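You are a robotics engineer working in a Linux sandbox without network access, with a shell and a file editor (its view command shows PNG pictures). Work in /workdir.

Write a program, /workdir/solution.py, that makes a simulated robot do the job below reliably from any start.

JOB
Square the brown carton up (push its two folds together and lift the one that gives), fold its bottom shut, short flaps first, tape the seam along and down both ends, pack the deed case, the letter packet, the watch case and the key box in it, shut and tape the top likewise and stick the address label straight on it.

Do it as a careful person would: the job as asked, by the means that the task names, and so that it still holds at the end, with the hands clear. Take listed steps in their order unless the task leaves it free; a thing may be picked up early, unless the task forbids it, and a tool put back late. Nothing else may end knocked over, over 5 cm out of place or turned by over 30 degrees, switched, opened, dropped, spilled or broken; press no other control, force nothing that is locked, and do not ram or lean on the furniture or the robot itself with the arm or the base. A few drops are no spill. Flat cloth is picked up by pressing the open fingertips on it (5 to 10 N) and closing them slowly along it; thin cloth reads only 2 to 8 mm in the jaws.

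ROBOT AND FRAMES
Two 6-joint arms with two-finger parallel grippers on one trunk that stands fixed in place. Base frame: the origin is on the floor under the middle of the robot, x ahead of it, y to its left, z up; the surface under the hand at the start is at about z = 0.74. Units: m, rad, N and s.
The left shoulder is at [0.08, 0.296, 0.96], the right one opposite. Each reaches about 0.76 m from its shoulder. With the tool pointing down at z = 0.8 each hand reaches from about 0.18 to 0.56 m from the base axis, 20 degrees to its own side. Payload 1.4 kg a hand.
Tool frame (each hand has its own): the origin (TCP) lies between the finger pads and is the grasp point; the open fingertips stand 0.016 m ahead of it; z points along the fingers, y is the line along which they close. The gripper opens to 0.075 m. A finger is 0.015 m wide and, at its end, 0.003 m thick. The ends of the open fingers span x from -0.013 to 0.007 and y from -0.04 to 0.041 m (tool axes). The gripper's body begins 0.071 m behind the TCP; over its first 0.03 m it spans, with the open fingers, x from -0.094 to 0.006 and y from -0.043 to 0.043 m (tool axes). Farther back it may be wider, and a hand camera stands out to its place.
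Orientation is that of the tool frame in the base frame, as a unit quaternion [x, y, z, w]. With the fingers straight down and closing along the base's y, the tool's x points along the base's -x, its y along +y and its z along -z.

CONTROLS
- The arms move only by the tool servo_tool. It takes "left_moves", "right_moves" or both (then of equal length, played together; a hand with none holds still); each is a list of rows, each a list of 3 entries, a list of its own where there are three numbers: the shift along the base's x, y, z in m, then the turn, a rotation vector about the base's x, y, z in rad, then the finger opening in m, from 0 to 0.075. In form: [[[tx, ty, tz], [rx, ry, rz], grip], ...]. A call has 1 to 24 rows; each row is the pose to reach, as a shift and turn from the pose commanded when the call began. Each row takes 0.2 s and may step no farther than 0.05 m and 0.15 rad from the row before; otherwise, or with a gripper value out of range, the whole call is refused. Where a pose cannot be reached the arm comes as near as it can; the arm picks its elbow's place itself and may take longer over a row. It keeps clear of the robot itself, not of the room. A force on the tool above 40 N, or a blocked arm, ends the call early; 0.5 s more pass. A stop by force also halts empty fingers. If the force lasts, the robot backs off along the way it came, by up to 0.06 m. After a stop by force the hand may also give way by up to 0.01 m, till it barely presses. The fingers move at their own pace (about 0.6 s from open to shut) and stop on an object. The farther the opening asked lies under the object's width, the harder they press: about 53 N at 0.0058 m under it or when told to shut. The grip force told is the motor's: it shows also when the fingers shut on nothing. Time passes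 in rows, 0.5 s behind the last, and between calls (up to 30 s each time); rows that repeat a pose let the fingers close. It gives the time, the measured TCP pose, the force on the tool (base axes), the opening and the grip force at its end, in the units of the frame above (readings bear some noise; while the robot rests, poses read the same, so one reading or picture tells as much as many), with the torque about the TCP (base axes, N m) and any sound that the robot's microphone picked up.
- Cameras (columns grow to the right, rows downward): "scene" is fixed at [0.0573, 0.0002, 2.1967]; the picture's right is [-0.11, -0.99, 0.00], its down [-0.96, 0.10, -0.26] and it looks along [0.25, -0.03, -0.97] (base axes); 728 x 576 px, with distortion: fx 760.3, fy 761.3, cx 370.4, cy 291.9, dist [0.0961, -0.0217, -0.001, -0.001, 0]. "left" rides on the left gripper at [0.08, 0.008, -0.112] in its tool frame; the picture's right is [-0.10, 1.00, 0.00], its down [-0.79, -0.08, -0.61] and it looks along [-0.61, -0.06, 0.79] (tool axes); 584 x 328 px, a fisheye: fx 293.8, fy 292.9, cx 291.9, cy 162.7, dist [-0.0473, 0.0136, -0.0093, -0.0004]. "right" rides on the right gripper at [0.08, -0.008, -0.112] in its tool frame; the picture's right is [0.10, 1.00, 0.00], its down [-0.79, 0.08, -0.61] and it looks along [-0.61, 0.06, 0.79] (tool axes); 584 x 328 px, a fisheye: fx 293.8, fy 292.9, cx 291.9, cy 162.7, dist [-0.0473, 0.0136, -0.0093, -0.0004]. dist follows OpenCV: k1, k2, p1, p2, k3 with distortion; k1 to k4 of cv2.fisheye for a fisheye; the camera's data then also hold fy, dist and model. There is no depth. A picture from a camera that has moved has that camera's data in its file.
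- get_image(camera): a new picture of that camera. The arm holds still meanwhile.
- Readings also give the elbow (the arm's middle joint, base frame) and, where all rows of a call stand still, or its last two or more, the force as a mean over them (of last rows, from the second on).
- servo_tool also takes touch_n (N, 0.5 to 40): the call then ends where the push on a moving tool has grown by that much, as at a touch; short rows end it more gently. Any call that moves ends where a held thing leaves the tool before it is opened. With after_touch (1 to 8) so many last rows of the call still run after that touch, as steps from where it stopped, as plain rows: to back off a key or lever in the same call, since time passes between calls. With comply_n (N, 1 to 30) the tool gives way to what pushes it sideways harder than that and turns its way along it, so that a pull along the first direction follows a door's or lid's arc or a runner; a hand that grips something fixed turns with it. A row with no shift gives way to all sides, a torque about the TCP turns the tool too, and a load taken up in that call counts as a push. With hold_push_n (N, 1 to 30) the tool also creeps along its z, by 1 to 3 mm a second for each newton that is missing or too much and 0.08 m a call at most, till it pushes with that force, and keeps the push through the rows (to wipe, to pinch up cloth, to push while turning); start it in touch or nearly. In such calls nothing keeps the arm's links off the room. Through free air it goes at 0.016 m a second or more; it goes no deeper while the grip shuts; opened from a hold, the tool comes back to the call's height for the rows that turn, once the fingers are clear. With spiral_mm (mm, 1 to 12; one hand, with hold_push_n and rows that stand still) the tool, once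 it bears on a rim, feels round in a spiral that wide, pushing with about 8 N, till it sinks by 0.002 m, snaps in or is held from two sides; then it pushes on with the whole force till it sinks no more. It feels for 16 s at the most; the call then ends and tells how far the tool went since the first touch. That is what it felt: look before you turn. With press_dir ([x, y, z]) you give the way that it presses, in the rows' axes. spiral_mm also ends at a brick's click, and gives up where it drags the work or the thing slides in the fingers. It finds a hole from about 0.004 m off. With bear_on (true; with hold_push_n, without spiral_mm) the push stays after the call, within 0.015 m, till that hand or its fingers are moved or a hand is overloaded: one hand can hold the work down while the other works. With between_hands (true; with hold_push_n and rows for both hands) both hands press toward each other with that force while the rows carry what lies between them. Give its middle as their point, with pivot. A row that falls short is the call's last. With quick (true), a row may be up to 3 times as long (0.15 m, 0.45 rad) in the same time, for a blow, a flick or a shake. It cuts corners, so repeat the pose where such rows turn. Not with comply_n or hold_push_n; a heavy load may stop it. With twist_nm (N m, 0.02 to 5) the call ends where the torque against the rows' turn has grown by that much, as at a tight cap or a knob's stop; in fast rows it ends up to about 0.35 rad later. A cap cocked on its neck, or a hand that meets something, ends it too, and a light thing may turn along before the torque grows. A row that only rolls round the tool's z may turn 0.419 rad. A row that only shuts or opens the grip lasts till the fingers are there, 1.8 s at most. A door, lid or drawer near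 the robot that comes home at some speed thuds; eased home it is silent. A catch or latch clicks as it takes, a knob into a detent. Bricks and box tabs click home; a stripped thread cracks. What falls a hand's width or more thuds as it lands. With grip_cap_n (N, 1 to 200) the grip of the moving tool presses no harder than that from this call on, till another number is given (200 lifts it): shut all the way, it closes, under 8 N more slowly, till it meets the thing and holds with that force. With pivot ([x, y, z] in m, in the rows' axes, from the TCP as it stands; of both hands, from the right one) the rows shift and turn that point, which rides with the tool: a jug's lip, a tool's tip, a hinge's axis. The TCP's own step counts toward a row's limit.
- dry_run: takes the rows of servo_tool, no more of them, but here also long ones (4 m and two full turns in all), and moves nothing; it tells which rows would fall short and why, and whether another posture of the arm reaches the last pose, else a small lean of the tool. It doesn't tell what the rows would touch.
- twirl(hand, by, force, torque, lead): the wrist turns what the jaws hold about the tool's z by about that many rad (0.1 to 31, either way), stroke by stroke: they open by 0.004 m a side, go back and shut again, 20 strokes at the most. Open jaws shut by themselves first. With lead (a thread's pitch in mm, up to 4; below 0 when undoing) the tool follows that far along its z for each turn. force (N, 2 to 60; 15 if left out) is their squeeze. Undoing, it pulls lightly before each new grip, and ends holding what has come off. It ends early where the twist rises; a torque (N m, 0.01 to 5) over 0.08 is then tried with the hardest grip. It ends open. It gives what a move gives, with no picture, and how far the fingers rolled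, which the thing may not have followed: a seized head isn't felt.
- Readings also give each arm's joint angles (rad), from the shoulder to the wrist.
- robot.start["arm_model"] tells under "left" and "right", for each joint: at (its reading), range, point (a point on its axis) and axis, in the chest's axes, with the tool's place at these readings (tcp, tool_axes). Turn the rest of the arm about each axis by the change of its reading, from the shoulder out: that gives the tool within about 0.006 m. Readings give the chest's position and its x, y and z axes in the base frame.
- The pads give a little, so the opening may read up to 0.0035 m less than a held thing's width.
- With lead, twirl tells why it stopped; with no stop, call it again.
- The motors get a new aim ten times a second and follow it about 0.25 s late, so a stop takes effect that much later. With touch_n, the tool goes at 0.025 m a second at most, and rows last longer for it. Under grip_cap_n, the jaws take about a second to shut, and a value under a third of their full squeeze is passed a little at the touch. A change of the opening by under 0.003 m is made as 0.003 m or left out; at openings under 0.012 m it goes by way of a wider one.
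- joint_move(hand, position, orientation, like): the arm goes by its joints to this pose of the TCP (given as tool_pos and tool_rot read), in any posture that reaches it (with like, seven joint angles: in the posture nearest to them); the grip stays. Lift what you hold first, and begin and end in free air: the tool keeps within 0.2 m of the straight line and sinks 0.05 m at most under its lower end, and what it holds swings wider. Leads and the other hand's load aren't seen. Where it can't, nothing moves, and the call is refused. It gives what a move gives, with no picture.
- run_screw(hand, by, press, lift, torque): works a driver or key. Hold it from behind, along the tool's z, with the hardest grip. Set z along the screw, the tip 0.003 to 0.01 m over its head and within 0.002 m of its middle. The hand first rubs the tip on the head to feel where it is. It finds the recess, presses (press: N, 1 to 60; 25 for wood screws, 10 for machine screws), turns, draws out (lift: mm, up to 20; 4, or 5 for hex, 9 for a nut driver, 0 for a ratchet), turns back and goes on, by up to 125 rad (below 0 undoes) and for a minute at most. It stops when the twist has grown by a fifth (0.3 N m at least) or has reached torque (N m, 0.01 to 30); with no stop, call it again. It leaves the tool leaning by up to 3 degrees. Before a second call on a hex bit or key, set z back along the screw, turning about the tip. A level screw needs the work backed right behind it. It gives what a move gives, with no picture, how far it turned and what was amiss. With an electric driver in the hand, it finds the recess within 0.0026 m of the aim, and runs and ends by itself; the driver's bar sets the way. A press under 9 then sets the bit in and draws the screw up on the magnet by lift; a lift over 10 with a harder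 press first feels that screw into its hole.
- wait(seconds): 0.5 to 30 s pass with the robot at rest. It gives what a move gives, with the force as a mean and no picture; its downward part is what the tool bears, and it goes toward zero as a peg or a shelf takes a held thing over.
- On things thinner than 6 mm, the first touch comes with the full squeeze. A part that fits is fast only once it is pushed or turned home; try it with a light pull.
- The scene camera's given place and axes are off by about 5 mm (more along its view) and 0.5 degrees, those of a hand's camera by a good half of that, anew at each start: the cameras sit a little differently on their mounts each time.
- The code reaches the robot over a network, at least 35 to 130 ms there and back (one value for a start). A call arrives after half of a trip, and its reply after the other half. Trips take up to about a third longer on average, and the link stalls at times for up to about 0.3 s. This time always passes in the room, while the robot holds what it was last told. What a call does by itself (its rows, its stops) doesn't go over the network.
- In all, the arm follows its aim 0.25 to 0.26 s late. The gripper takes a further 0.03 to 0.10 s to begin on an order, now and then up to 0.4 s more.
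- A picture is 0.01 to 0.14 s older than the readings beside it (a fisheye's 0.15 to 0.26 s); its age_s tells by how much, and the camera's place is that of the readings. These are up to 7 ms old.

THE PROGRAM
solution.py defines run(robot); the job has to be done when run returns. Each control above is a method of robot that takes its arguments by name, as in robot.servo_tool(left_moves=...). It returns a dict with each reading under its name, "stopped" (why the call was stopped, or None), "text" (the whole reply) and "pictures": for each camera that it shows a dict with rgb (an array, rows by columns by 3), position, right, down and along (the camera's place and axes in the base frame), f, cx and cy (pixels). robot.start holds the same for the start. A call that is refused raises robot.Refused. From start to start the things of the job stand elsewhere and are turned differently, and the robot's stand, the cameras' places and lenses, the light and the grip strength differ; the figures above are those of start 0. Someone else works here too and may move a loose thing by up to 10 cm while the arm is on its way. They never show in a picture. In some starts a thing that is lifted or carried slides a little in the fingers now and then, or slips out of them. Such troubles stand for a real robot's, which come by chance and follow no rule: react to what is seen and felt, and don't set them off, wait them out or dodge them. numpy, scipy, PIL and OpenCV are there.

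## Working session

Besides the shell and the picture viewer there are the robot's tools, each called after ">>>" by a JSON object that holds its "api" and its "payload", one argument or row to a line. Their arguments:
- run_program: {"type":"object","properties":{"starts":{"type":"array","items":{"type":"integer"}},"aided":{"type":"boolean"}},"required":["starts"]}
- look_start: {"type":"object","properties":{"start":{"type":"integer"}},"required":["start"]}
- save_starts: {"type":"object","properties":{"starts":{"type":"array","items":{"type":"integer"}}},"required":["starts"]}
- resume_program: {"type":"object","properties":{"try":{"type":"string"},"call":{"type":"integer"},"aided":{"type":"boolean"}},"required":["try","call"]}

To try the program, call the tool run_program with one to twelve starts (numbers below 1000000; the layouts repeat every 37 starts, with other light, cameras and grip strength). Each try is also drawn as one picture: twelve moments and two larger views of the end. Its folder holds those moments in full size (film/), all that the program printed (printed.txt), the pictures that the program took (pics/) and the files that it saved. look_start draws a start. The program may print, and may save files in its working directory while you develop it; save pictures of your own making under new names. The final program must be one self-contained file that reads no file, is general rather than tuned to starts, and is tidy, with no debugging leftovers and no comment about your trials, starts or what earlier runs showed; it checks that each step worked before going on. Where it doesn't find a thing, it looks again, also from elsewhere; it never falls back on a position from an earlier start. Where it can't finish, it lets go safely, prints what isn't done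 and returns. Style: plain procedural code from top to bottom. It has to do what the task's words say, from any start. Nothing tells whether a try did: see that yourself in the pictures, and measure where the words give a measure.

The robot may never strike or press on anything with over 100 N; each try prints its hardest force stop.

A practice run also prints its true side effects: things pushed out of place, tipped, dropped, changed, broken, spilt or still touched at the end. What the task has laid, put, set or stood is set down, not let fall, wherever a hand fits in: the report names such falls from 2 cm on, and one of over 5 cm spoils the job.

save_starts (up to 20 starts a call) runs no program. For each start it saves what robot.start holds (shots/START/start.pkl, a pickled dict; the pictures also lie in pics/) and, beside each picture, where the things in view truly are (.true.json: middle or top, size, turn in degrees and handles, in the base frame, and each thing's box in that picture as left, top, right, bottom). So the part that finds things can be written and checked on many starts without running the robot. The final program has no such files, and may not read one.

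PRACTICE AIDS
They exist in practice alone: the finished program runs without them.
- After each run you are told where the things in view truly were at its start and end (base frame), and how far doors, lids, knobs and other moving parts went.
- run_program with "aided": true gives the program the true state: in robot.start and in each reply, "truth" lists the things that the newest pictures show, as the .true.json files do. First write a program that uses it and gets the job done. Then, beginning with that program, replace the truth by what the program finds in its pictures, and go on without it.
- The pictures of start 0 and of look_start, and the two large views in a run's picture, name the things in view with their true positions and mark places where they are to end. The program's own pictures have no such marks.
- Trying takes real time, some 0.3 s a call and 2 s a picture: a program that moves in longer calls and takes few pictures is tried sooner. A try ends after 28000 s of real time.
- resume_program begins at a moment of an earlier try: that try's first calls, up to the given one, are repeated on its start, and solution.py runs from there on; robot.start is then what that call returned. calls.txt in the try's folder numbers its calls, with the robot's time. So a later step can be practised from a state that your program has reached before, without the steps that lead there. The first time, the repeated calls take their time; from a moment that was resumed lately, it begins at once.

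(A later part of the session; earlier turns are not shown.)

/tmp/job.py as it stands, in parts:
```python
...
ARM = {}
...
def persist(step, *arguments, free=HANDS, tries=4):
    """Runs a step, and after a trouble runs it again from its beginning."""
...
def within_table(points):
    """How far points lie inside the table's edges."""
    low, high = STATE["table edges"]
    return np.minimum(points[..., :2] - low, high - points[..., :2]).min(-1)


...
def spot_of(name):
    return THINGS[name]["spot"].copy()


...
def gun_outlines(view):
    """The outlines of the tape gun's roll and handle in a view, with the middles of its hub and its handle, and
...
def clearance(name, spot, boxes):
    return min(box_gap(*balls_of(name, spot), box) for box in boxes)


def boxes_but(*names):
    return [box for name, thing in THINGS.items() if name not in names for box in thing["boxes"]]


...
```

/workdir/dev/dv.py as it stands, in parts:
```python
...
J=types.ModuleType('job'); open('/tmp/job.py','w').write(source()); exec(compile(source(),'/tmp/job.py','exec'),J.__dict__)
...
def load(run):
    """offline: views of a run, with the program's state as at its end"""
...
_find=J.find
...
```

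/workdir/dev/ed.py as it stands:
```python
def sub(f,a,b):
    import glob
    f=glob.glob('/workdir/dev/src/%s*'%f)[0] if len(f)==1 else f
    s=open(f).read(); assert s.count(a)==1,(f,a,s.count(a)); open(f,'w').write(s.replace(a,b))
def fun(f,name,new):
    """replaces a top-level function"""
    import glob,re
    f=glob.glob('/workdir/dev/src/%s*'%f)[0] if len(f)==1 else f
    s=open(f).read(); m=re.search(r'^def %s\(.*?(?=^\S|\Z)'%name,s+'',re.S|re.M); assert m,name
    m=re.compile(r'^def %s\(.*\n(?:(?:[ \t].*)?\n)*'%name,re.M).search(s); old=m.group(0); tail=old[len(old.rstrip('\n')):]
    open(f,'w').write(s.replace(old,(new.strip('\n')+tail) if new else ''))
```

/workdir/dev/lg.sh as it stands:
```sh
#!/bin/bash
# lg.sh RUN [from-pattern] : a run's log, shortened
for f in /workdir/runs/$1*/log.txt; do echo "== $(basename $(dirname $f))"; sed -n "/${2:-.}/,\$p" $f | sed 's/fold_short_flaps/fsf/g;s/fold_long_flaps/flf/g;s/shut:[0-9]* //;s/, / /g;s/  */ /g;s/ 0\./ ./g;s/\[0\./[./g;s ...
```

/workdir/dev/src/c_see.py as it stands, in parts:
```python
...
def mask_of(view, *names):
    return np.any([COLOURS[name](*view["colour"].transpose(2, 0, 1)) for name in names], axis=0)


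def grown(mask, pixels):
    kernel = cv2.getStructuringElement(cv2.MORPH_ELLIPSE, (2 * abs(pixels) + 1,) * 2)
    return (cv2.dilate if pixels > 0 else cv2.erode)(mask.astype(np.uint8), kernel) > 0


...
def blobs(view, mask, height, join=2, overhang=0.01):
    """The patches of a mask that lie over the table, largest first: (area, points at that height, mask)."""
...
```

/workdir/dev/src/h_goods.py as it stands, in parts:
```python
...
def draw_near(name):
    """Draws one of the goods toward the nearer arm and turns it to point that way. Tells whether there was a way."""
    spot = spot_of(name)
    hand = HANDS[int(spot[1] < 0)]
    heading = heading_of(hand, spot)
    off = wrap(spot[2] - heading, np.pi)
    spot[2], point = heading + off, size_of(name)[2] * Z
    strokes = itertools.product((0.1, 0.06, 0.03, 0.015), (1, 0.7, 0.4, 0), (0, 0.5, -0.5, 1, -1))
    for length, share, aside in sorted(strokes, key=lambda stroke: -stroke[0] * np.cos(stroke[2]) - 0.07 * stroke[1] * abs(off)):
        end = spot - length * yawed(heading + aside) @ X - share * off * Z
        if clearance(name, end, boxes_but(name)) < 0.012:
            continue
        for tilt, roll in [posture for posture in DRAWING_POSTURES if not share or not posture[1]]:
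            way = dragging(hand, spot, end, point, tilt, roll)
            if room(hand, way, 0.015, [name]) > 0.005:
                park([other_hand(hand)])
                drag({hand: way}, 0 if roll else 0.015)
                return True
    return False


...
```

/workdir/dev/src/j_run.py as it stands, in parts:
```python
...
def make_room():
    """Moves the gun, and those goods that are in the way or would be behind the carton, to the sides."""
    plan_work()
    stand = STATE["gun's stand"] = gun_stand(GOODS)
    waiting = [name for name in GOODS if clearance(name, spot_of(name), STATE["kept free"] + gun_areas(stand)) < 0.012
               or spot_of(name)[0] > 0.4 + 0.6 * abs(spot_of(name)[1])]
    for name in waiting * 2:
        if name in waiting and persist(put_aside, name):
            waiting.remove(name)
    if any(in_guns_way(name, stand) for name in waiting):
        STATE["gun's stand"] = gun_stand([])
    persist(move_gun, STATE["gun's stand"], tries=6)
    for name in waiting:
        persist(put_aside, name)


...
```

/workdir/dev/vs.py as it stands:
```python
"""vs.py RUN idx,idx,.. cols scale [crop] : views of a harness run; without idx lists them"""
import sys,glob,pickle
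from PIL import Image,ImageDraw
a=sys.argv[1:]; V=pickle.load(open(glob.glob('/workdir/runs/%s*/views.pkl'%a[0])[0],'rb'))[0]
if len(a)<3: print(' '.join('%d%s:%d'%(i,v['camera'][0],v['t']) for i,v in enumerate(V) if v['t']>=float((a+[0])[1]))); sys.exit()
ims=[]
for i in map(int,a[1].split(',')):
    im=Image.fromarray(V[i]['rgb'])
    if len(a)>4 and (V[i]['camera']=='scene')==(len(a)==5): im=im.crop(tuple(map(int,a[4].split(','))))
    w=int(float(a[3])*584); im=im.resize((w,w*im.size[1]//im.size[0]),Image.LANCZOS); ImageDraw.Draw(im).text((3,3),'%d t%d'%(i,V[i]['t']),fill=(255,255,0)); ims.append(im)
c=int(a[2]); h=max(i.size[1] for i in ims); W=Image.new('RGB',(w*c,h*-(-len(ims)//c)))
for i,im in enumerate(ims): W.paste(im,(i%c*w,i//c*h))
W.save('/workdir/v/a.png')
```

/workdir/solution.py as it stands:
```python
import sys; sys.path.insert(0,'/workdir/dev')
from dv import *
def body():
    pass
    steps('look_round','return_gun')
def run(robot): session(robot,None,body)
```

```bash
cd /workdir && cat > /tmp/e.py <<'E'
import sys; sys.path.insert(0,'/workdir/dev')
from ed import *
sub('h','''        if clearance(name, end, boxes_but(name)) < 0.012:''','''        if within_table(end) < 0.045 or clearance(name, end, boxes_but(name)) < 0.012:''')
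sub('j','''    for name in waiting:
        persist(put_aside, name)
''','''    for name in waiting:
        persist(put_aside, name, -0.005)
''')
E
python3 /tmp/e.py; dev/lg.sh 148_start141 return_gun | head -40; python3 dev/vs.py 148_start141 1000; cat dev/src/g_tape.py
```

```text
== 148_start141
# return_gun t973
 carton t973 90 [.406 .001 3.121] .98 [ .478 .626 5.843 200. ] true None
 find gun scene [ .309 -.43 -1.478] .82 err (array([-6. -8.]) 0)
 find gun right None err False
 find gun scene None err False
 !! t978 move_gun the gun is gone move_gun:1691 take_gun:1480 expect:954
 find gun scene [ .309 -.43 -1.478] .82 err (array([-6. -8.]) 0)
 find gun right None err False
 find gun scene None err False
 !! t991 move_gun the gun is gone move_gun:1691 take_gun:1480 expect:954
 find gun scene [ .309 -.43 -1.479] .82 err (array([-6. -8.]) 0)
 find gun right None err False
 find gun scene None err False
 !! t1005 move_gun the gun is gone move_gun:1691 take_gun:1480 expect:954
 find gun scene [ .309 -.43 -1.478] .81 err (array([-6. -8.]) 0)
 find gun right None err False
 find gun scene None err False
 !! t1020 move_gun the gun is gone move_gun:1691 take_gun:1480 expect:954
 find gun scene [ .309 -.43 -1.479] .81 err (array([-6. -8.]) 0)
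 find gun right None err False
 find gun scene None err False
 !! t1034 move_gun the gun is gone move_gun:1691 take_gun:1480 expect:954
 find gun scene [ .309 -.43 -1.479] .81 err (array([-6. -8.]) 0)
 find gun right None err False
 find gun scene None err False
 !! t1048 move_gun the gun is gone move_gun:1691 take_gun:1480 expect:954
FAILED t1048 Trouble('the gun is gone') body:5 steps:242 return_gun:2161 move_gun:1691 take_gun:1480 expect:954
end C [.494 .007 .792] yaw -91.0 tilt 90 | bato 90 | frto 90 | rito 90 | riwa 88
135s:1001 136r:1005 137s:1005 138s:1015 139r:1019 140s:1019 141s:1029 142r:1034 143s:1034 144s:1044 145r:1048 146s:1048 147s:1048


# ---------------------------------------------------------------- the tape gun
# Its axes as it lies on the table: x from the handle to the nose, z up; the origin is under its middle.

ROLLER = np.array([0.142, -0.049, 0.027])
RING = np.array([(0.033 + 0.034 * np.cos(a), 0.009 + 0.034 * np.sin(a), 0.057) for a in np.arange(36) * np.pi / 18])
GUN_BALLS = np.array([(x, -0.017, 0.029, 0.019) for x in (-0.14, -0.11, -0.08)]
                     + [(0.033 + 0.03 * np.cos(a), 0.007 + 0.03 * np.sin(a), 0.031, 0.03) for a in np.arange(6) * 1.047]
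                     + [(0.095, -0.03, 0.031, 0.028), (0.128, -0.036, 0.031, 0.028)])


def gun_grip(flipped, slant, along):
    """The tool's pose on the handle, in the gun's axes."""
    return np.array([along, -0.017, 0.029]), rot([0, -slant, 0]) @ yawed(np.pi * flipped) @ DOWN


TAPING_GRIP = (1, 0.2, -0.038)
CARRYING_GRIPS = [gun_grip(flipped, slant, 0.035 * slant - 0.065)
                  for flipped, slant in ((0, 0.4), (0, 0.2), (0, 0), (0, 0.6), (1, 0.2), (1, -0.1), (1, -0.4))]


def on_gun(place, axes, grip, push=(0, 0, 0)):
    return place + axes @ grip[0], axes @ grip[1], np.asarray(push, float)


def at_gun(spot, grip, above=0.0):
    return on_gun(placed(above * Z, spot), yawed(spot[2]), grip)


def carry_gun(grip):
    """Tells the right arm what it holds."""
    def seen(points):
        return (as_it_lies(points) - grip[0]) @ grip[1]

    STATE["gun's grip"] = grip
    ARM["right"].update({"weight": [(seen(np.array([0.022, 0.004, 0.032])), -4.5 * Z)], "point": seen(ROLLER),
                         "held balls": np.column_stack([seen(GUN_BALLS[:, :3]), GUN_BALLS[:, 3]])})


def gun_poses(spot, grip):
    """From where the hand's camera sees the lying gun, down to the grip."""
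    pose = at_gun(spot, grip)
    return [shifted(pose, 0.12 * Z + 0.035 * (pose[1] + yawed(spot[2])) @ X), shifted(pose, 0.07 * Z), pose]


def take_gun(grip):
    """Picks the gun up."""
    set_opening(["right"], 0.06)
    travel({"right": gun_poses(spot_of("gun"), grip)[0]})
    expect("right", "gun")
    poses = gun_poses(spot_of("gun"), grip)
    move({"right": poses[1:]}, 0.02)
    set_opening(["right"], 0)
    if abs(opening_of("right") + 0.001 - np.ptp(as_it_lies(HANDLE)[:, 1])) > 0.005:
        raise Trouble("the gun's handle is not between the fingers")
    STATE["gun's last spot"] = THINGS.pop("gun")["spot"]
    STATE.setdefault("gun's home", STATE["gun's last spot"])
    carry_gun(grip)
    move({"right": [shifted(poses[2], 0.06 * Z)]}, 0.02)


def leave_gun(spot, away):
    """Lets go of the gun, which is to lie flat at a spot, and moves the hand away."""
    pose = ARM["right"]["aim"][:2]
    carry_nothing("right")
    play({"right": [pose]})
    set_opening(["right"], 0.06, grip_cap_n=200)
    move({"right": [shifted(pose, away)]})
    STATE["gun's lie"] = "flat"
    note_gun(spot)


def put_gun(spot):
    grip = STATE["gun's grip"]
    travel({"right": at_gun(spot, grip, 0.06)}, 0.8)
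    move({"right": [at_gun(spot, grip, 0.012)]}, 0.02)
    move({"right": [at_gun(spot, grip)]}, 0.004)
    leave_gun(spot, 0.1 * Z)


def grip_as_seen():
    """How the gun truly lies in the grip for taping, by the dark ring on its roll."""
    pause()
    _, slant, along = TAPING_GRIP
    view, tool = look("right"), true_pose("right")

    def model(numbers):
        place, axes = gun_grip(1, *numbers[:2])
        return [(camera_pose(view), tool[0] + (RING - place - [0, *numbers[2:]]) @ axes @ tool[1].T)]

    red, _, light = cv2.split(view["colour"])
    ring = (cv2.morphologyEx(light, cv2.MORPH_BLACKHAT, np.ones((7, 7))) > 0.45) & (cv2.blur(red, (9, 9)) > 0.4)
    rays = view["rays"][ring & near(view, view["rays"], model([slant, along, 0, 0])[0][1].mean(0), 0.055)]
    if len(rays) < 200:
        raise Trouble("the gun's roll does not show in the hand")
    numbers, misses, _ = fit_outlines([(view, rays)], model, [slant, along, 0, 0], [0.04, 0.02, 0.005, 0.005], (30, 16, 8, 4, 2))
    STATE["fit"] = numbers, (abs(misses[0]) < 2.5).mean(), len(rays)
    if (abs(misses[0]) < 2.5).mean() < 0.5 or abs(numbers[0] - slant) > 0.15 or abs(numbers[3]) > 0.012:
        raise Trouble("the gun lies askew in the hand")
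    place, axes = gun_grip(1, *numbers[:2])
    return place + numbers[3] * Z, axes


def rolling(rim, grip, along, above, lean, push):
    """The tool pose that has the roller's middle at a place over the seam, the handle leaning to the left."""
    axes = rim[1] @ rot([-lean, 0, 0]) @ np.column_stack([-Z, -Y, -X])
    return on_gun(rim[0] + rim[1] @ [0, along, above] - axes @ ROLLER, axes, grip, rim[1] @ push)


def roll(top, places, sideways=False):
    """Takes the roller through places (along, above, lean, push). Returns the top's frame, shifted to make up for
    what the roller ends off its aim: across the seam, or else along its push."""
    poses = [rolling(top, STATE["gun's grip"], *place) for place in places]
    move({"right": poses}, 0.006)
    way = top[1] @ X if sideways else unit(poses[-1][2])
    if abs(lag_of("right", way)) > 0.022:
        raise Trouble("the roller does not run as it should")
    return top[0] + lag_of("right", way) * way * (1 if sideways else -1), top[1]


def start_strip(top):
    """Rolls up the right end wall. The tape takes only near the wall's middle, and is heard when it does."""
    for across in (0, -0.016, 0.016):
        STATE["tape heard"] = False
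        seam = top[0] + across * top[1] @ X, top[1]
        wall = roll(seam, [(-0.16, -0.03, 0, 0 * Y), (-0.16, -0.052, 0, 0 * Y), (-0.148, -0.052, 0, 0 * Y)], sideways=True)
        wall = roll(wall, [(-0.135, -0.052, 0, force * Y) for force in (0, 3, 7)])
        wall = roll(wall, [(-0.135, -0.052, 0, 7 * Y), (-0.135, -0.014, 0, 7 * Y)])
        if np.linalg.norm(grip_as_seen()[0] - STATE["gun's grip"][0]) > 0.008:
            raise Trouble("the gun has slid in the fingers")
        if STATE["tape heard"]:
            return seam[0] + top[1] @ ((wall[0] - seam[0]) @ top[1] * Y), top[1]
    raise Trouble("the tape does not take on the end wall")


def lay_strip(top):
    """Lays a strip up the right end wall and along the seam, the left hand holding the flaps down till the tape does."""
    move({"left": [astride_seam(top, -22 * Z)]})
    over_edge = [(-0.135, -0.008, 0, 4 * Y), (-0.137, 0.004, 0, 0 * Y), (-0.135, 0.026, 0.1, 0 * Z), (-0.103, 0.026, 0.1, 0 * Z)]
    try:
        seam = roll(start_strip(top), over_edge + [(-0.103, 0.012, 0.1, push) for push in (-2 * Z, Y - 9 * Z)])
        STATE["tape heard"] = False
        seam = roll(seam, [(-0.012, 0.012, 0.1, Y - 9 * Z)])
        if not STATE["tape heard"]:
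            raise Trouble("the tape does not run along the seam")
        move({"left": [astride_seam(top, 0 * Z, 0.015), astride_seam(top, 0 * Z, 0.04, 0.1)]}, 0.015)
        STATE["seam held"] = False
        park(["left"])
        roll(seam, [(0.105, 0.012, 0.1, Y - 9 * Z)])
    finally:
        pose = ARM["right"]["aim"]
        move({"right": [shifted(pose, 0.02 * Z - 0.003 * Y), shifted(pose, 0.05 * Z - 0.115 * Y)]}, 0.015)


def gun_room(spot, grip, ignore=("gun",)):
    return room("right", gun_poses(spot, grip), 0.06, ignore)


def lay_gun_down():
    """Puts the gun back where it was taken from, if it is in the hand."""
    if ARM["right"]["weight"]:
        put_gun(STATE["gun's last spot"])


def carrying_choice(*spots):
    """The room that the best grip for carrying the gun leaves at some spots, and that grip."""
    return max(((min(0.02, *(gun_room(spot, grip) for spot in spots)), grip) for grip in CARRYING_GRIPS), key=lambda choice: choice[0])


def swing_gun():
    """Pushes the gun's handle round toward the arm, where it can be gripped."""
    start = spot_of("gun")
    off = wrap(start[2] - heading_of("right", start))

    def at(turn, gap, above):
        point = placed(0.045 * X + yawed(turn) @ [-lever, np.sign(by) * gap - 0.017, above], start)
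        return tip_pose(point, yawed(heading_of("right", point)) @ rot(-tilt * Y) @ DOWN)

    for by, lever, tilt in itertools.product(np.sign(off) * np.array([-0.9, -0.5, 0.5]), (0.16, 0.125), (0.2, 0.5, 0.8)):
        way = [at(0, 0.05, 0.08), at(0, 0.05, 0.022)] + [at(turn, 0.02, 0.022) for turn in np.linspace(0, by, 5)] + [at(by, 0.035, 0.08)]
        if min(room("right", way[:2], 0, ()), room("right", way, 0, ["gun"])) > 0:
            return drag({"right": way}, 0)
    raise Trouble("the gun lies out of reach")


def righting(spot, flipped, slant):
    """Poses in which the upturned gun stands on its nose and then swivels in the fingers down to a spot."""
    return [(placed(rot(up * Y) @ [-0.274, 0, 0.029] + [0.154, -0.017, 0], spot),
             yawed(spot[2]) @ gun_grip(1 - flipped, np.interp(up, [0, 1.35], [0.6, 1.8 - slant]), 0)[1])
            for up in np.linspace(1.35, 0, 7)]


def landing_spots():
    """Spots where there is room for the gun to be turned onto its plate and to be taken again."""
    spots = np.array(list(itertools.product((0.45, 0.5, 0.55, 0.4), (-0.4, -0.35, -0.45, -0.3, -0.5), np.arange(-1.6, 1.7, 0.4))))
    return [spot for spot in spots if within_table(placed(ROLL, spot)).min() > 0.03
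            and min(box_gap(placed(GUN_BALLS[:, :3], spot), GUN_BALLS[:, 3], box) for box in boxes_but("gun")) > 0.025
            and carrying_choice(spot)[0] > 0.015]


def wrist_work(grip, pose):
    """How far the joints go from a grip on the lying gun to a pose."""
    return np.linalg.norm(joints_for("right", at_gun(spot_of("gun"), grip)) - joints_for("right", pose))


def right_gun():
    """Takes the upturned gun by the end of its handle and turns it over its nose. Tells whether there was a way."""
    grips = [grip for grip in ((1, 0.4), (0, 0.7), (0, 0.4), (1, 0), (0, 0), (1, -0.4))
             if gun_room(spot_of("gun"), gun_grip(*grip, -0.12)) > 0.005]
    choices = [(gun_grip(*grip, -0.12), righting(end, *grip), end) for grip, end in itertools.product(grips, landing_spots())]
    choices = [choice for choice in choices if room("right", choice[1], 0.06, ["gun"]) > 0.01]
    if choices:
        grip, poses, end = min(choices, key=lambda choice: wrist_work(choice[0], choice[1][0]))
        take_gun(grip)
        travel({"right": shifted(poses[0], 0.03 * Z)}, 0.7)
        move({"right": poses[:1]}, 0.01)
        carry_nothing("right")
        move({"right": poses[1:]}, 0.012, grip_cap_n=15)
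        leave_gun(end, 0.1 * Z)
    return bool(choices)


def lean_gun():
    """Takes the gun that stands on its edge and leans it over till it sinks onto its plate. Tells whether there was a way."""
    side = np.sign(LIES[STATE["gun's lie"]][0])
    lean, edge = rot(-0.8 * side * X), (0.021 * side - 0.017) * Y
    grips = [(as_it_lies(place), axes) for place, axes in CARRYING_GRIPS]
    grips = [grip for grip in grips if gun_room(spot_of("gun"), grip) > -0.005]
    choices = [(grip, on_gun(placed(edge - lean @ edge + [0, -0.075 * side, 0.004], end), yawed(end[2]) @ lean, grip), end)
               for grip, end in itertools.product(grips, landing_spots())]
    choices = [choice for choice in choices if room("right", [choice[1]], 0.06, ["gun"]) > 0.02]
    if choices:
        grip, pose, end = min(choices, key=lambda choice: wrist_work(*choice[:2]))
        take_gun(grip)
        travel({"right": shifted(pose, 0.05 * Z)}, 0.7)
        move({"right": [pose]}, 0.008)
        leave_gun(end, 0.02 * Z - 0.08 * pose[1] @ Z)
    return bool(choices)


def gun_off(spot):
    off = spot_of("gun") - spot
    return apart(np.r_[off[:2], wrap(off[2])], 0)


def move_gun(end, free=HANDS):
    """Brings the gun to a spot, by as many moves as it takes from the way that it lies."""
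    for _ in range(7):
        lay_gun_down()
        park(free)
        locate("gun", free)
        if STATE["gun's lie"] != "flat":
            if not (right_gun() if STATE["gun's lie"] == "upturned" else lean_gun()):
                swing_gun()
            continue
        if gun_off(end) < 0.025:
            return
        for goal in (end, STATE["gun's stand"]):
            freedom, grip = carrying_choice(spot_of("gun"), goal)
            if freedom > -0.003:
                take_gun(grip)
                put_gun(goal)
                break
        else:
            swing_gun()
    raise Trouble("the gun does not lie where it was put")


def hold_seam(height):
    locate_carton(tube(height))
    top = top_of(height)
    set_opening(["left"], 0.05)
    travel({"left": astride_seam(top, 0 * Z, 0.04, 0.1)})
    expect_carton()
    move({"left": [astride_seam(top, 0 * Z, 0.01), astride_seam(top, -10 * Z)]}, 0.01)
    STATE["seam held"] = True


def strip_lies(height):
    """Whether tape shows along the seam and on the right end wall."""
    park(["left"])
    locate_carton(tube(height))
    return tape_on_end(0, height - 0.025) and share_of(look("scene"), "tape", *top_of(height), (0.008, 0.09)) > 0.6


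def tape_once(height):
    """Lays one strip, unless it is seen to lie already, and puts the gun down."""
    if STATE["seam held"]:
        play({"left": [astride_seam(top_of(height), STATE["holding push"])]})
    lay_gun_down()
    if "gun" not in THINGS or gun_off(STATE["gun's stand"]) > 0.07:
        move_gun(STATE["gun's stand"], ["right"])
    if not STATE["seam held"]:
        if STATE["strip begun"] and strip_lies(height):
            return
        hold_seam(height)
    locate_carton(partial(tube, height), [np.pi / 2], ["right"])
    top, grip = top_of(height), gun_grip(*TAPING_GRIP)
    locate("gun", ["right"])
    if STATE["gun's lie"] != "flat" or gun_room(spot_of("gun"), grip) < 0.005:
        move_gun(STATE["gun's stand"], ["right"])
    take_gun(grip)
    travel({"right": rolling(top, grip, -0.185, -0.025, 0, 0 * Y)}, 0.8)
    carry_gun(grip_as_seen())
    STATE["strip begun"] = True
    lay_strip(top)
    lay_gun_down()
    if not strip_lies(height):
        raise Trouble("the tape does not lie as it should")


def tape_seam(height):
    """A strip begins low on one end wall and runs along the seam; the carton is turned about for a second one."""
    STATE.update({"seam held": True, "strip begun": False})
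    persist(tape_once, height, free=["right"], tries=7)
    persist(turn_to, STATE["work spot"] + np.pi * Z, height)
    STATE["strip begun"] = False
    persist(tape_once, height, free=["right"], tries=7)
```

```bash
cd /workdir && python3 dev/vs.py 148_start141 135,136,137 3 1
```

```text
(no output)
```

View /workdir/v/a.png

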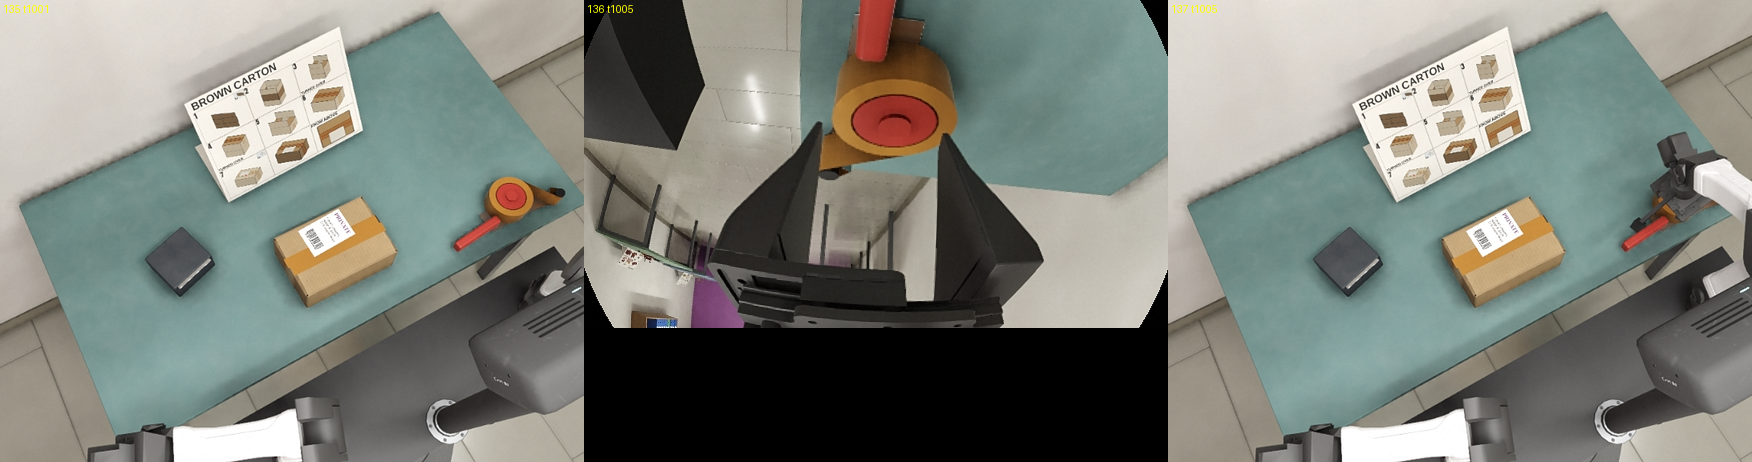

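```bash
cd /workdir && cat dev/gunall.py; cat > /tmp/a.py <<'E'
import sys; sys.path.insert(0,'/workdir/dev')
from dv import *
import dv
V,L=load('148_start141')
v=V[136]; J.ARM.update(v['arm'])
red, tape = J.grown(J.mask_of(v, "red"), -1), J.mask_of(v, "tape")
hubs=[(a,p.mean(0),tape[J.grown(d,7)&~J.grown(d,4)].mean()) for a,p,d in J.blobs(v,red,J.TABLE+.055,join=1)]
print(hubs)
for a,p,d in J.blobs(v,red,J.TABLE+.045,join=1,overhang=.2): print(a,p.mean(0),np.linalg.norm(p.mean(0)-hubs[0][1]))
print(dv._find('gun',[v]),J.spot_of('gun'))
E
python3 /tmp/a.py; cat dev/src/c_see.py
```

```text
import sys; sys.path.insert(0,'/workdir/dev')
from dv import *
import collections
for run in sys.argv[1:]:
    V=load(run)[0]; C=collections.Counter()
    for i,v in enumerate(V):
        t={x['name']:x for x in v['truth'] or []}.get('red tape gun')
        if v['arm']['right']['weight']: continue
        if v['t']<70 and v['camera']!='scene' or v['camera']=='left': continue
        J.STATE["gun's lie"]='flat'; J.STATE['lies']=[]
        ok=J.find_gun([v]); lie=J.STATE["gun's lie"] if ok else None
        e=ok and t and round(1000*np.linalg.norm(J.spot_of('gun')[:2]-t['centre'][:2]))
        C[v['camera'][0],t and t.get('tilt',0),lie]+=1
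        if ok and (lie!='flat' or (e or 0)>25): print('  ',i,v['camera'],lie,t and t.get('tilt'),e,'%.2f'%J.STATE['fit'])
    print(run,dict(C))
[(np.float64(0.003598493458060129), array([ 0.309, -0.461,  0.795]), np.float64(1.0)), (np.float64(0.0008559856234908214), array([ 0.276, -0.374,  0.795]), np.float64(0.40357852882703776))]
0.00409808192760335 [ 0.312 -0.473  0.785] 0.016388191814193848
0.0009748243965981956 [ 0.277 -0.381  0.785] 0.08688721942216977
False [ 0.309 -0.43  -1.479]


# ---------------------------------------------------------------- pictures
# Colours are (log red/green, log blue/green, log green), each less the table top's.

COLOURS = {
    "table": lambda r, b, v: (np.hypot(r, b) < 0.08) & (v > -1.1),
    "card": lambda r, b, v: (r > 0.24) & (r < 0.62) & (b < -0.15) & (b > -0.52) & (b < 0.25 - r),
    "tape": lambda r, b, v: (r > 0.36) & (r < 0.95) & (b < -0.52),
    "red": lambda r, b, v: (r > 0.72) & (b < -0.06) & (b > -0.35),
    "wine": lambda r, b, v: (r > 0.6) & (b > -0.06) & (b < 0.11),
    "pink": lambda r, b, v: (r > 0.36) & (b > 0.06) & (b > 0.3 * r - 0.07) & (b < 0.7 * r) & (v > -0.6),
    "blue": lambda r, b, v: (b > 0.28) & (r < 0.25) & (r > -0.15) & (v < -0.2),
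    "green": lambda r, b, v: (r < -0.04) & (b < -0.1) & (r + b < -0.2),
    "white": lambda r, b, v: (r > 0.13) & (r < 0.36) & (abs(b) < 0.14) & (v > 0.15),
    "dark": lambda r, b, v: (r > 0.1) & (r < 0.3) & (b > -0.05) & (b < 0.2) & (v < -0.25),
}


def pixel_rays(picture):
    """The direction of every pixel in the camera's axes."""
    rows, columns = np.indices(picture["rgb"].shape[:2])
    x, y = (columns - picture["cx"]) / picture["f"], (rows - picture["cy"]) / picture["fy"]
    k = picture["dist"]
    if picture["model"] == "fisheye":
        angle = radius = np.hypot(x, y) + 1e-9
        for _ in range(10):
            angle = radius / np.polyval([*k[3::-1], 1], angle ** 2)
        return np.dstack([np.sin(angle) * x / radius, np.sin(angle) * y / radius, np.cos(angle)])
    a, b = x, y
    for _ in range(10):
        r2 = a * a + b * b
        scale = np.polyval([k[4], k[1], k[0], 1], r2)
        a, b = ((x - 2 * k[2] * a * b - k[3] * (r2 + 2 * a * a)) / scale,
                (y - k[2] * (r2 + 2 * b * b) - 2 * k[3] * a * b) / scale)
    return unit(np.dstack([a, b, np.ones_like(a)]))


def camera_pose(view, errors=None):
    """Where a picture was truly taken from, given the errors of the arm and of the camera's mount."""
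    place, axes = view["given"]
    if view["camera"] == "scene":
        mount = STATE.get("scene mount", np.zeros(6)) if errors is None else errors
        return place + mount[:3], rot(mount[3:]) @ axes
    arm = ARM[view["camera"]]
    offset, shift, mount = (arm["offset"], arm["shift"], arm["mount"]) if errors is None else np.split(errors, [6, 9])
    read, true = view["tool"], chain(view["camera"], view["joints"] + offset)
    return (true[0] + shift + true[1] @ (read[1].T @ (place - read[0]) + mount[:3]),
            true[1] @ rot(mount[3:]) @ read[1].T @ axes)


def on_level(view, rays, height):
    """Where rays meet a level plane; far away if they don't."""
    place, axes = camera_pose(view)
    rays = rays @ axes.T
    return place + rays * ((height - place[2]) / np.minimum(rays[..., 2:], -1e-3))


def view_of(camera, picture):
    if ("rays", camera) not in STATE:
        STATE["rays", camera] = pixel_rays(picture)
    view = {"camera": camera, "rays": STATE["rays", camera], "f": picture["f"],
            "given": (np.array(picture["position"], float),
                      np.column_stack([picture[name] for name in ("right", "down", "along")]))}
    if camera in HANDS:
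        view.update(joints=read_joints(camera), tool=chain(camera, read_joints(camera))[:2])
    logs = np.log(cv2.GaussianBlur(picture["rgb"].astype(np.float32), (0, 0), 0.7) + 6)
    colour = np.dstack([logs[..., 0] - logs[..., 1], logs[..., 2] - logs[..., 1], logs[..., 1]])
    ground = on_level(view, view["rays"][::3, ::3], TABLE)
    sample = colour[::3, ::3][(abs(ground[..., 0] - 0.5) < 0.2) & (abs(ground[..., 1]) < 0.65)]
    sample = sample[sample[:, 2] > 3.8]
    known = STATE["table"].get(camera)
    if known is None:
        known = np.median(sample[abs(sample[:, 0] - np.percentile(sample[:, 0], 10)) < 0.05], axis=0)
    sample = sample[np.hypot(*(sample[:, :2] - known[:2]).T) < 0.06]
    if len(sample) > 400:
        known = np.r_[np.median(sample[:, :2], axis=0), np.percentile(sample[:, 2], 65)]
    STATE["table"][camera] = known
    view["colour"] = colour - known.astype(np.float32)
    return view


def look(camera):
    return view_of(camera, STATE["robot"].get_image(camera=camera)["pictures"][camera])


def mask_of(view, *names):
    return np.any([COLOURS[name](*view["colour"].transpose(2, 0, 1)) for name in names], axis=0)


def grown(mask, pixels):
    kernel = cv2.getStructuringElement(cv2.MORPH_ELLIPSE, (2 * abs(pixels) + 1,) * 2)
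    return (cv2.dilate if pixels > 0 else cv2.erode)(mask.astype(np.uint8), kernel) > 0


def share_of(view, colour, middle, axes, half):
    """How much of the bare or covered card in a rectangle has a colour."""
    place, turn = camera_pose(view)
    eye, rays = (place - middle) @ axes, view["rays"] @ (turn.T @ axes)
    length = -eye[2] / (rays[..., 2:] + 1e-9)
    inside = (abs(eye[:2] + rays[..., :2] * length) < half).all(-1) & (length[..., 0] > 0)
    return mask_of(view, colour)[inside].sum() / max(mask_of(view, colour, "card")[inside].sum(), 0.3 * inside.sum(), 1)


def within_table(points):
    """How far points lie inside the table's edges."""
    low, high = STATE["table edges"]
    return np.minimum(points[..., :2] - low, high - points[..., :2]).min(-1)


def blobs(view, mask, height, join=2, overhang=0.01):
    """The patches of a mask that lie over the table, largest first: (area, points at that height, mask)."""
    ground = on_level(view, view["rays"], height)
    mask = mask & (within_table(ground) > -overhang)
    area = abs(np.cross(np.gradient(ground, axis=0), np.gradient(ground, axis=1))[..., 2])
    count, labels = cv2.connectedComponents(grown(mask, join).astype(np.uint8))
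    areas = np.bincount(labels[mask], area[mask], count)
    patches = [(areas[i], mask & (labels == i)) for i in np.argsort(-areas)[:6] if i and areas[i] > 5e-5]
    return [(size, ground[patch], patch) for size, patch in patches]


def outline(view, inside, outside=None, level=0.13, measure=None):
    """Rays along the border between two masks, placed between the pixels by the colour's change."""
    outside = mask_of(view, "table") if outside is None else outside
    measure = (np.hypot(view["colour"][..., 0], view["colour"][..., 1]) if measure is None else measure) - level
    border = grown(inside, 3) & grown(outside, 3)
    found = []
    for down, right in ((1, 0), (0, 1)):
        height, width = border.shape[0] - down, border.shape[1] - right
        a, b = measure[:height, :width], measure[down:, right:]
        at = border[:height, :width] & border[down:, right:] & (a * b < 0)
        share = (a[at] / (a[at] - b[at]))[:, None]
        found.append(view["rays"][:height, :width][at] * (1 - share) + view["rays"][down:, right:][at] * share)
    found = unit(np.vstack(found))
    return found[::len(found) // 500 + 1]


def rim_edges(rays, corners):
    """For each ray, the two corners (in camera axes) of the nearest edge of a convex body's outline."""
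    first, second = np.nonzero(~np.eye(len(corners), dtype=bool))
    normals = unit(np.cross(corners[first], corners[second]) + 1e-15)
    rim = np.flatnonzero((normals @ corners.T).max(1) < 1e-9)
    nearest = rim[(rays @ normals[rim].T).argmax(1)]
    return first[nearest], second[nearest]


def fit_outlines(outlines, model, start, spread, tolerances=(16, 8, 4, 2, 1.2, 1.2)):
    """Adjusts numbers till convex bodies match outlines (view, rays). model(numbers) gives for each outline
    the camera's pose and the body's corners. Returns the numbers, each outline's misses in pixels
    and how unsure each number is."""
    def seen(numbers):
        return [(corners - pose[0]) @ pose[1] for pose, corners in model(numbers)]

    def misses(numbers, edges):
        return [view["f"] * (rays * unit(np.cross(corners[i], corners[j]))).sum(1)
                for (view, rays), corners, (i, j) in zip(outlines, seen(numbers), edges)]

    numbers, spread = np.array(start, float), np.asarray(spread, float)
    for tolerance in np.repeat(tolerances, 2):
        edges = [rim_edges(rays, corners) for (_, rays), corners in zip(outlines, seen(numbers))]
        miss = np.concatenate(misses(numbers, edges))
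        slopes = np.column_stack([(np.concatenate(misses(numbers + 1e-5 * e, edges)) - miss) * 1e5
                                  for e in np.eye(len(numbers))])
        weighted = slopes.T * (0.1 / (tolerance ** 2 + miss ** 2) / (1 + (miss / tolerance / 2) ** 2))
        doubt = np.linalg.inv(weighted @ slopes + np.diag(spread ** -2))
        numbers = numbers - doubt @ (weighted @ miss + (numbers - start) / spread ** 2)
    edges = [rim_edges(rays, corners) for (_, rays), corners in zip(outlines, seen(numbers))]
    return numbers, misses(numbers, edges), np.sqrt(doubt.diagonal())


def placed(corners, spot):
    """A body's corners when it stands on the table at a spot (x, y, turn)."""
    return corners @ yawed(spot[2]).T + [spot[0], spot[1], TABLE]


def fit_on_table(outlines, bodies, starts, spread=(0.05, 0.05, 0.6)):
    """The best spot of a thing, one body an outline, and the share of the outlines that it explains."""
    cameras = [camera_pose(view) for view, _ in outlines]
    fits = [fit_outlines(outlines, lambda spot: [(c, placed(b, spot)) for c, b in zip(cameras, bodies)], start, spread)
            for start in starts]
    return max(((spot, (abs(np.concatenate(miss)) < 1.5).mean()) for spot, miss, _ in fits), key=lambda fit: fit[1])


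def viewing_pose(hand, eyes, target, twist=0.0, raised=0.2):
    """A free pose with the hand's camera at one of the eyes and the target clear of the fingers, or None."""
    s = SIDE[hand]
    mount = axes_from([-0.61, -0.06 * s, 0.79], np.array([-0.1 * s, 1, 0]))
    beside = balls_now(other_hand(hand))
    for eye in np.array(eyes, float):
        choices = []
        for roll in np.arange(0, 2 * np.pi, 0.15):
            axes = axes_from(target - eye, unit([0.3, 0.5, 0.1])) @ yawed(roll) @ rot([-raised, 0, 0]) @ mount.T
            pose = (eye - axes @ [0.08, 0.008 * s, -0.112], axes)
            if reach_margin(hand, pose) > 0.12:
                choices.append((abs(joints_for(hand, pose)[5] - twist), roll, pose))
        for _, _, pose in sorted(choices):
            if gaps(hand, pose, beside, opening=OPEN).min() > 0.025:
                return pose
    return None


def look_from(hand, eyes, target, **options):
    pose = viewing_pose(hand, eyes, np.asarray(target, float), **options)
    if pose is None:
        return None
    travel({hand: pose})
    pause()
    return look(hand)
```

```bash
cd /workdir && cat dev/gunfit.py; cat >> /tmp/a.py <<'E'
o=J.gun_outlines(v); print(o and [len(r) for _,r in o[0]], o and o[1:], J.STATE['fit'])
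E
python3 /tmp/a.py | tail -1; python3 dev/gunfit.py 148_start141 136
```

```text
import sys; sys.path.insert(0,'/workdir/dev')
from dv import *
import cv2
from PIL import Image
V=load(sys.argv[1])[0]; ims=[]
for i in map(int,sys.argv[2].split(',')):
    v=V[i]; im=v['rgb'].copy(); J.STATE["gun's lie"]='flat'; J.STATE['lies']=[]
    ok=J.find_gun([v]); print(i,ok,J.STATE["gun's lie"],ok and J.spot_of('gun'),[[(float(a),b) for a,b in l] for l in J.STATE['lies']]); ok or J.note_gun([.5,-.4,0])
    s=J.gun_outlines(v); k=3 if v['camera']=='scene' else 1
    im=cv2.resize(im,None,fx=k,fy=k,interpolation=cv2.INTER_CUBIC)
    place,axes=J.camera_pose(v)
    if s:
        for _,rays in s[0]:
            for p in pixels(v,place+rays@axes.T): cv2.circle(im,tuple(int(a) for a in (p+.5)*k),1,(0,0,255),-1)
    for b in (J.ROLL,J.HANDLE):
        P=(pixels(v,J.placed(J.as_it_lies(b),J.spot_of('gun')))+.5)*k; cv2.polylines(im,[cv2.convexHull(P.astype(np.int32))],True,(0,255,0))
    if k>1: c=P.mean(0).astype(int); im=im[max(0,c[1]-164):c[1]+164,min(c[0]-292,im.shape[1]-584):c[0]+292]
    ims.append(cv2.resize(im,(584,328)))
ims+=[ims[0]*0]*(-len(ims)%3); Image.fromarray(np.vstack([np.hstack(ims[i:i+3]) for i in range(0,len(ims),3)])).save('/workdir/v/a.png')
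[275, 60] (array([ 0.309, -0.461,  0.795]), array([ 0.277, -0.381,  0.785]), np.False_) 0.36716417910447763
136 False flat False []
```

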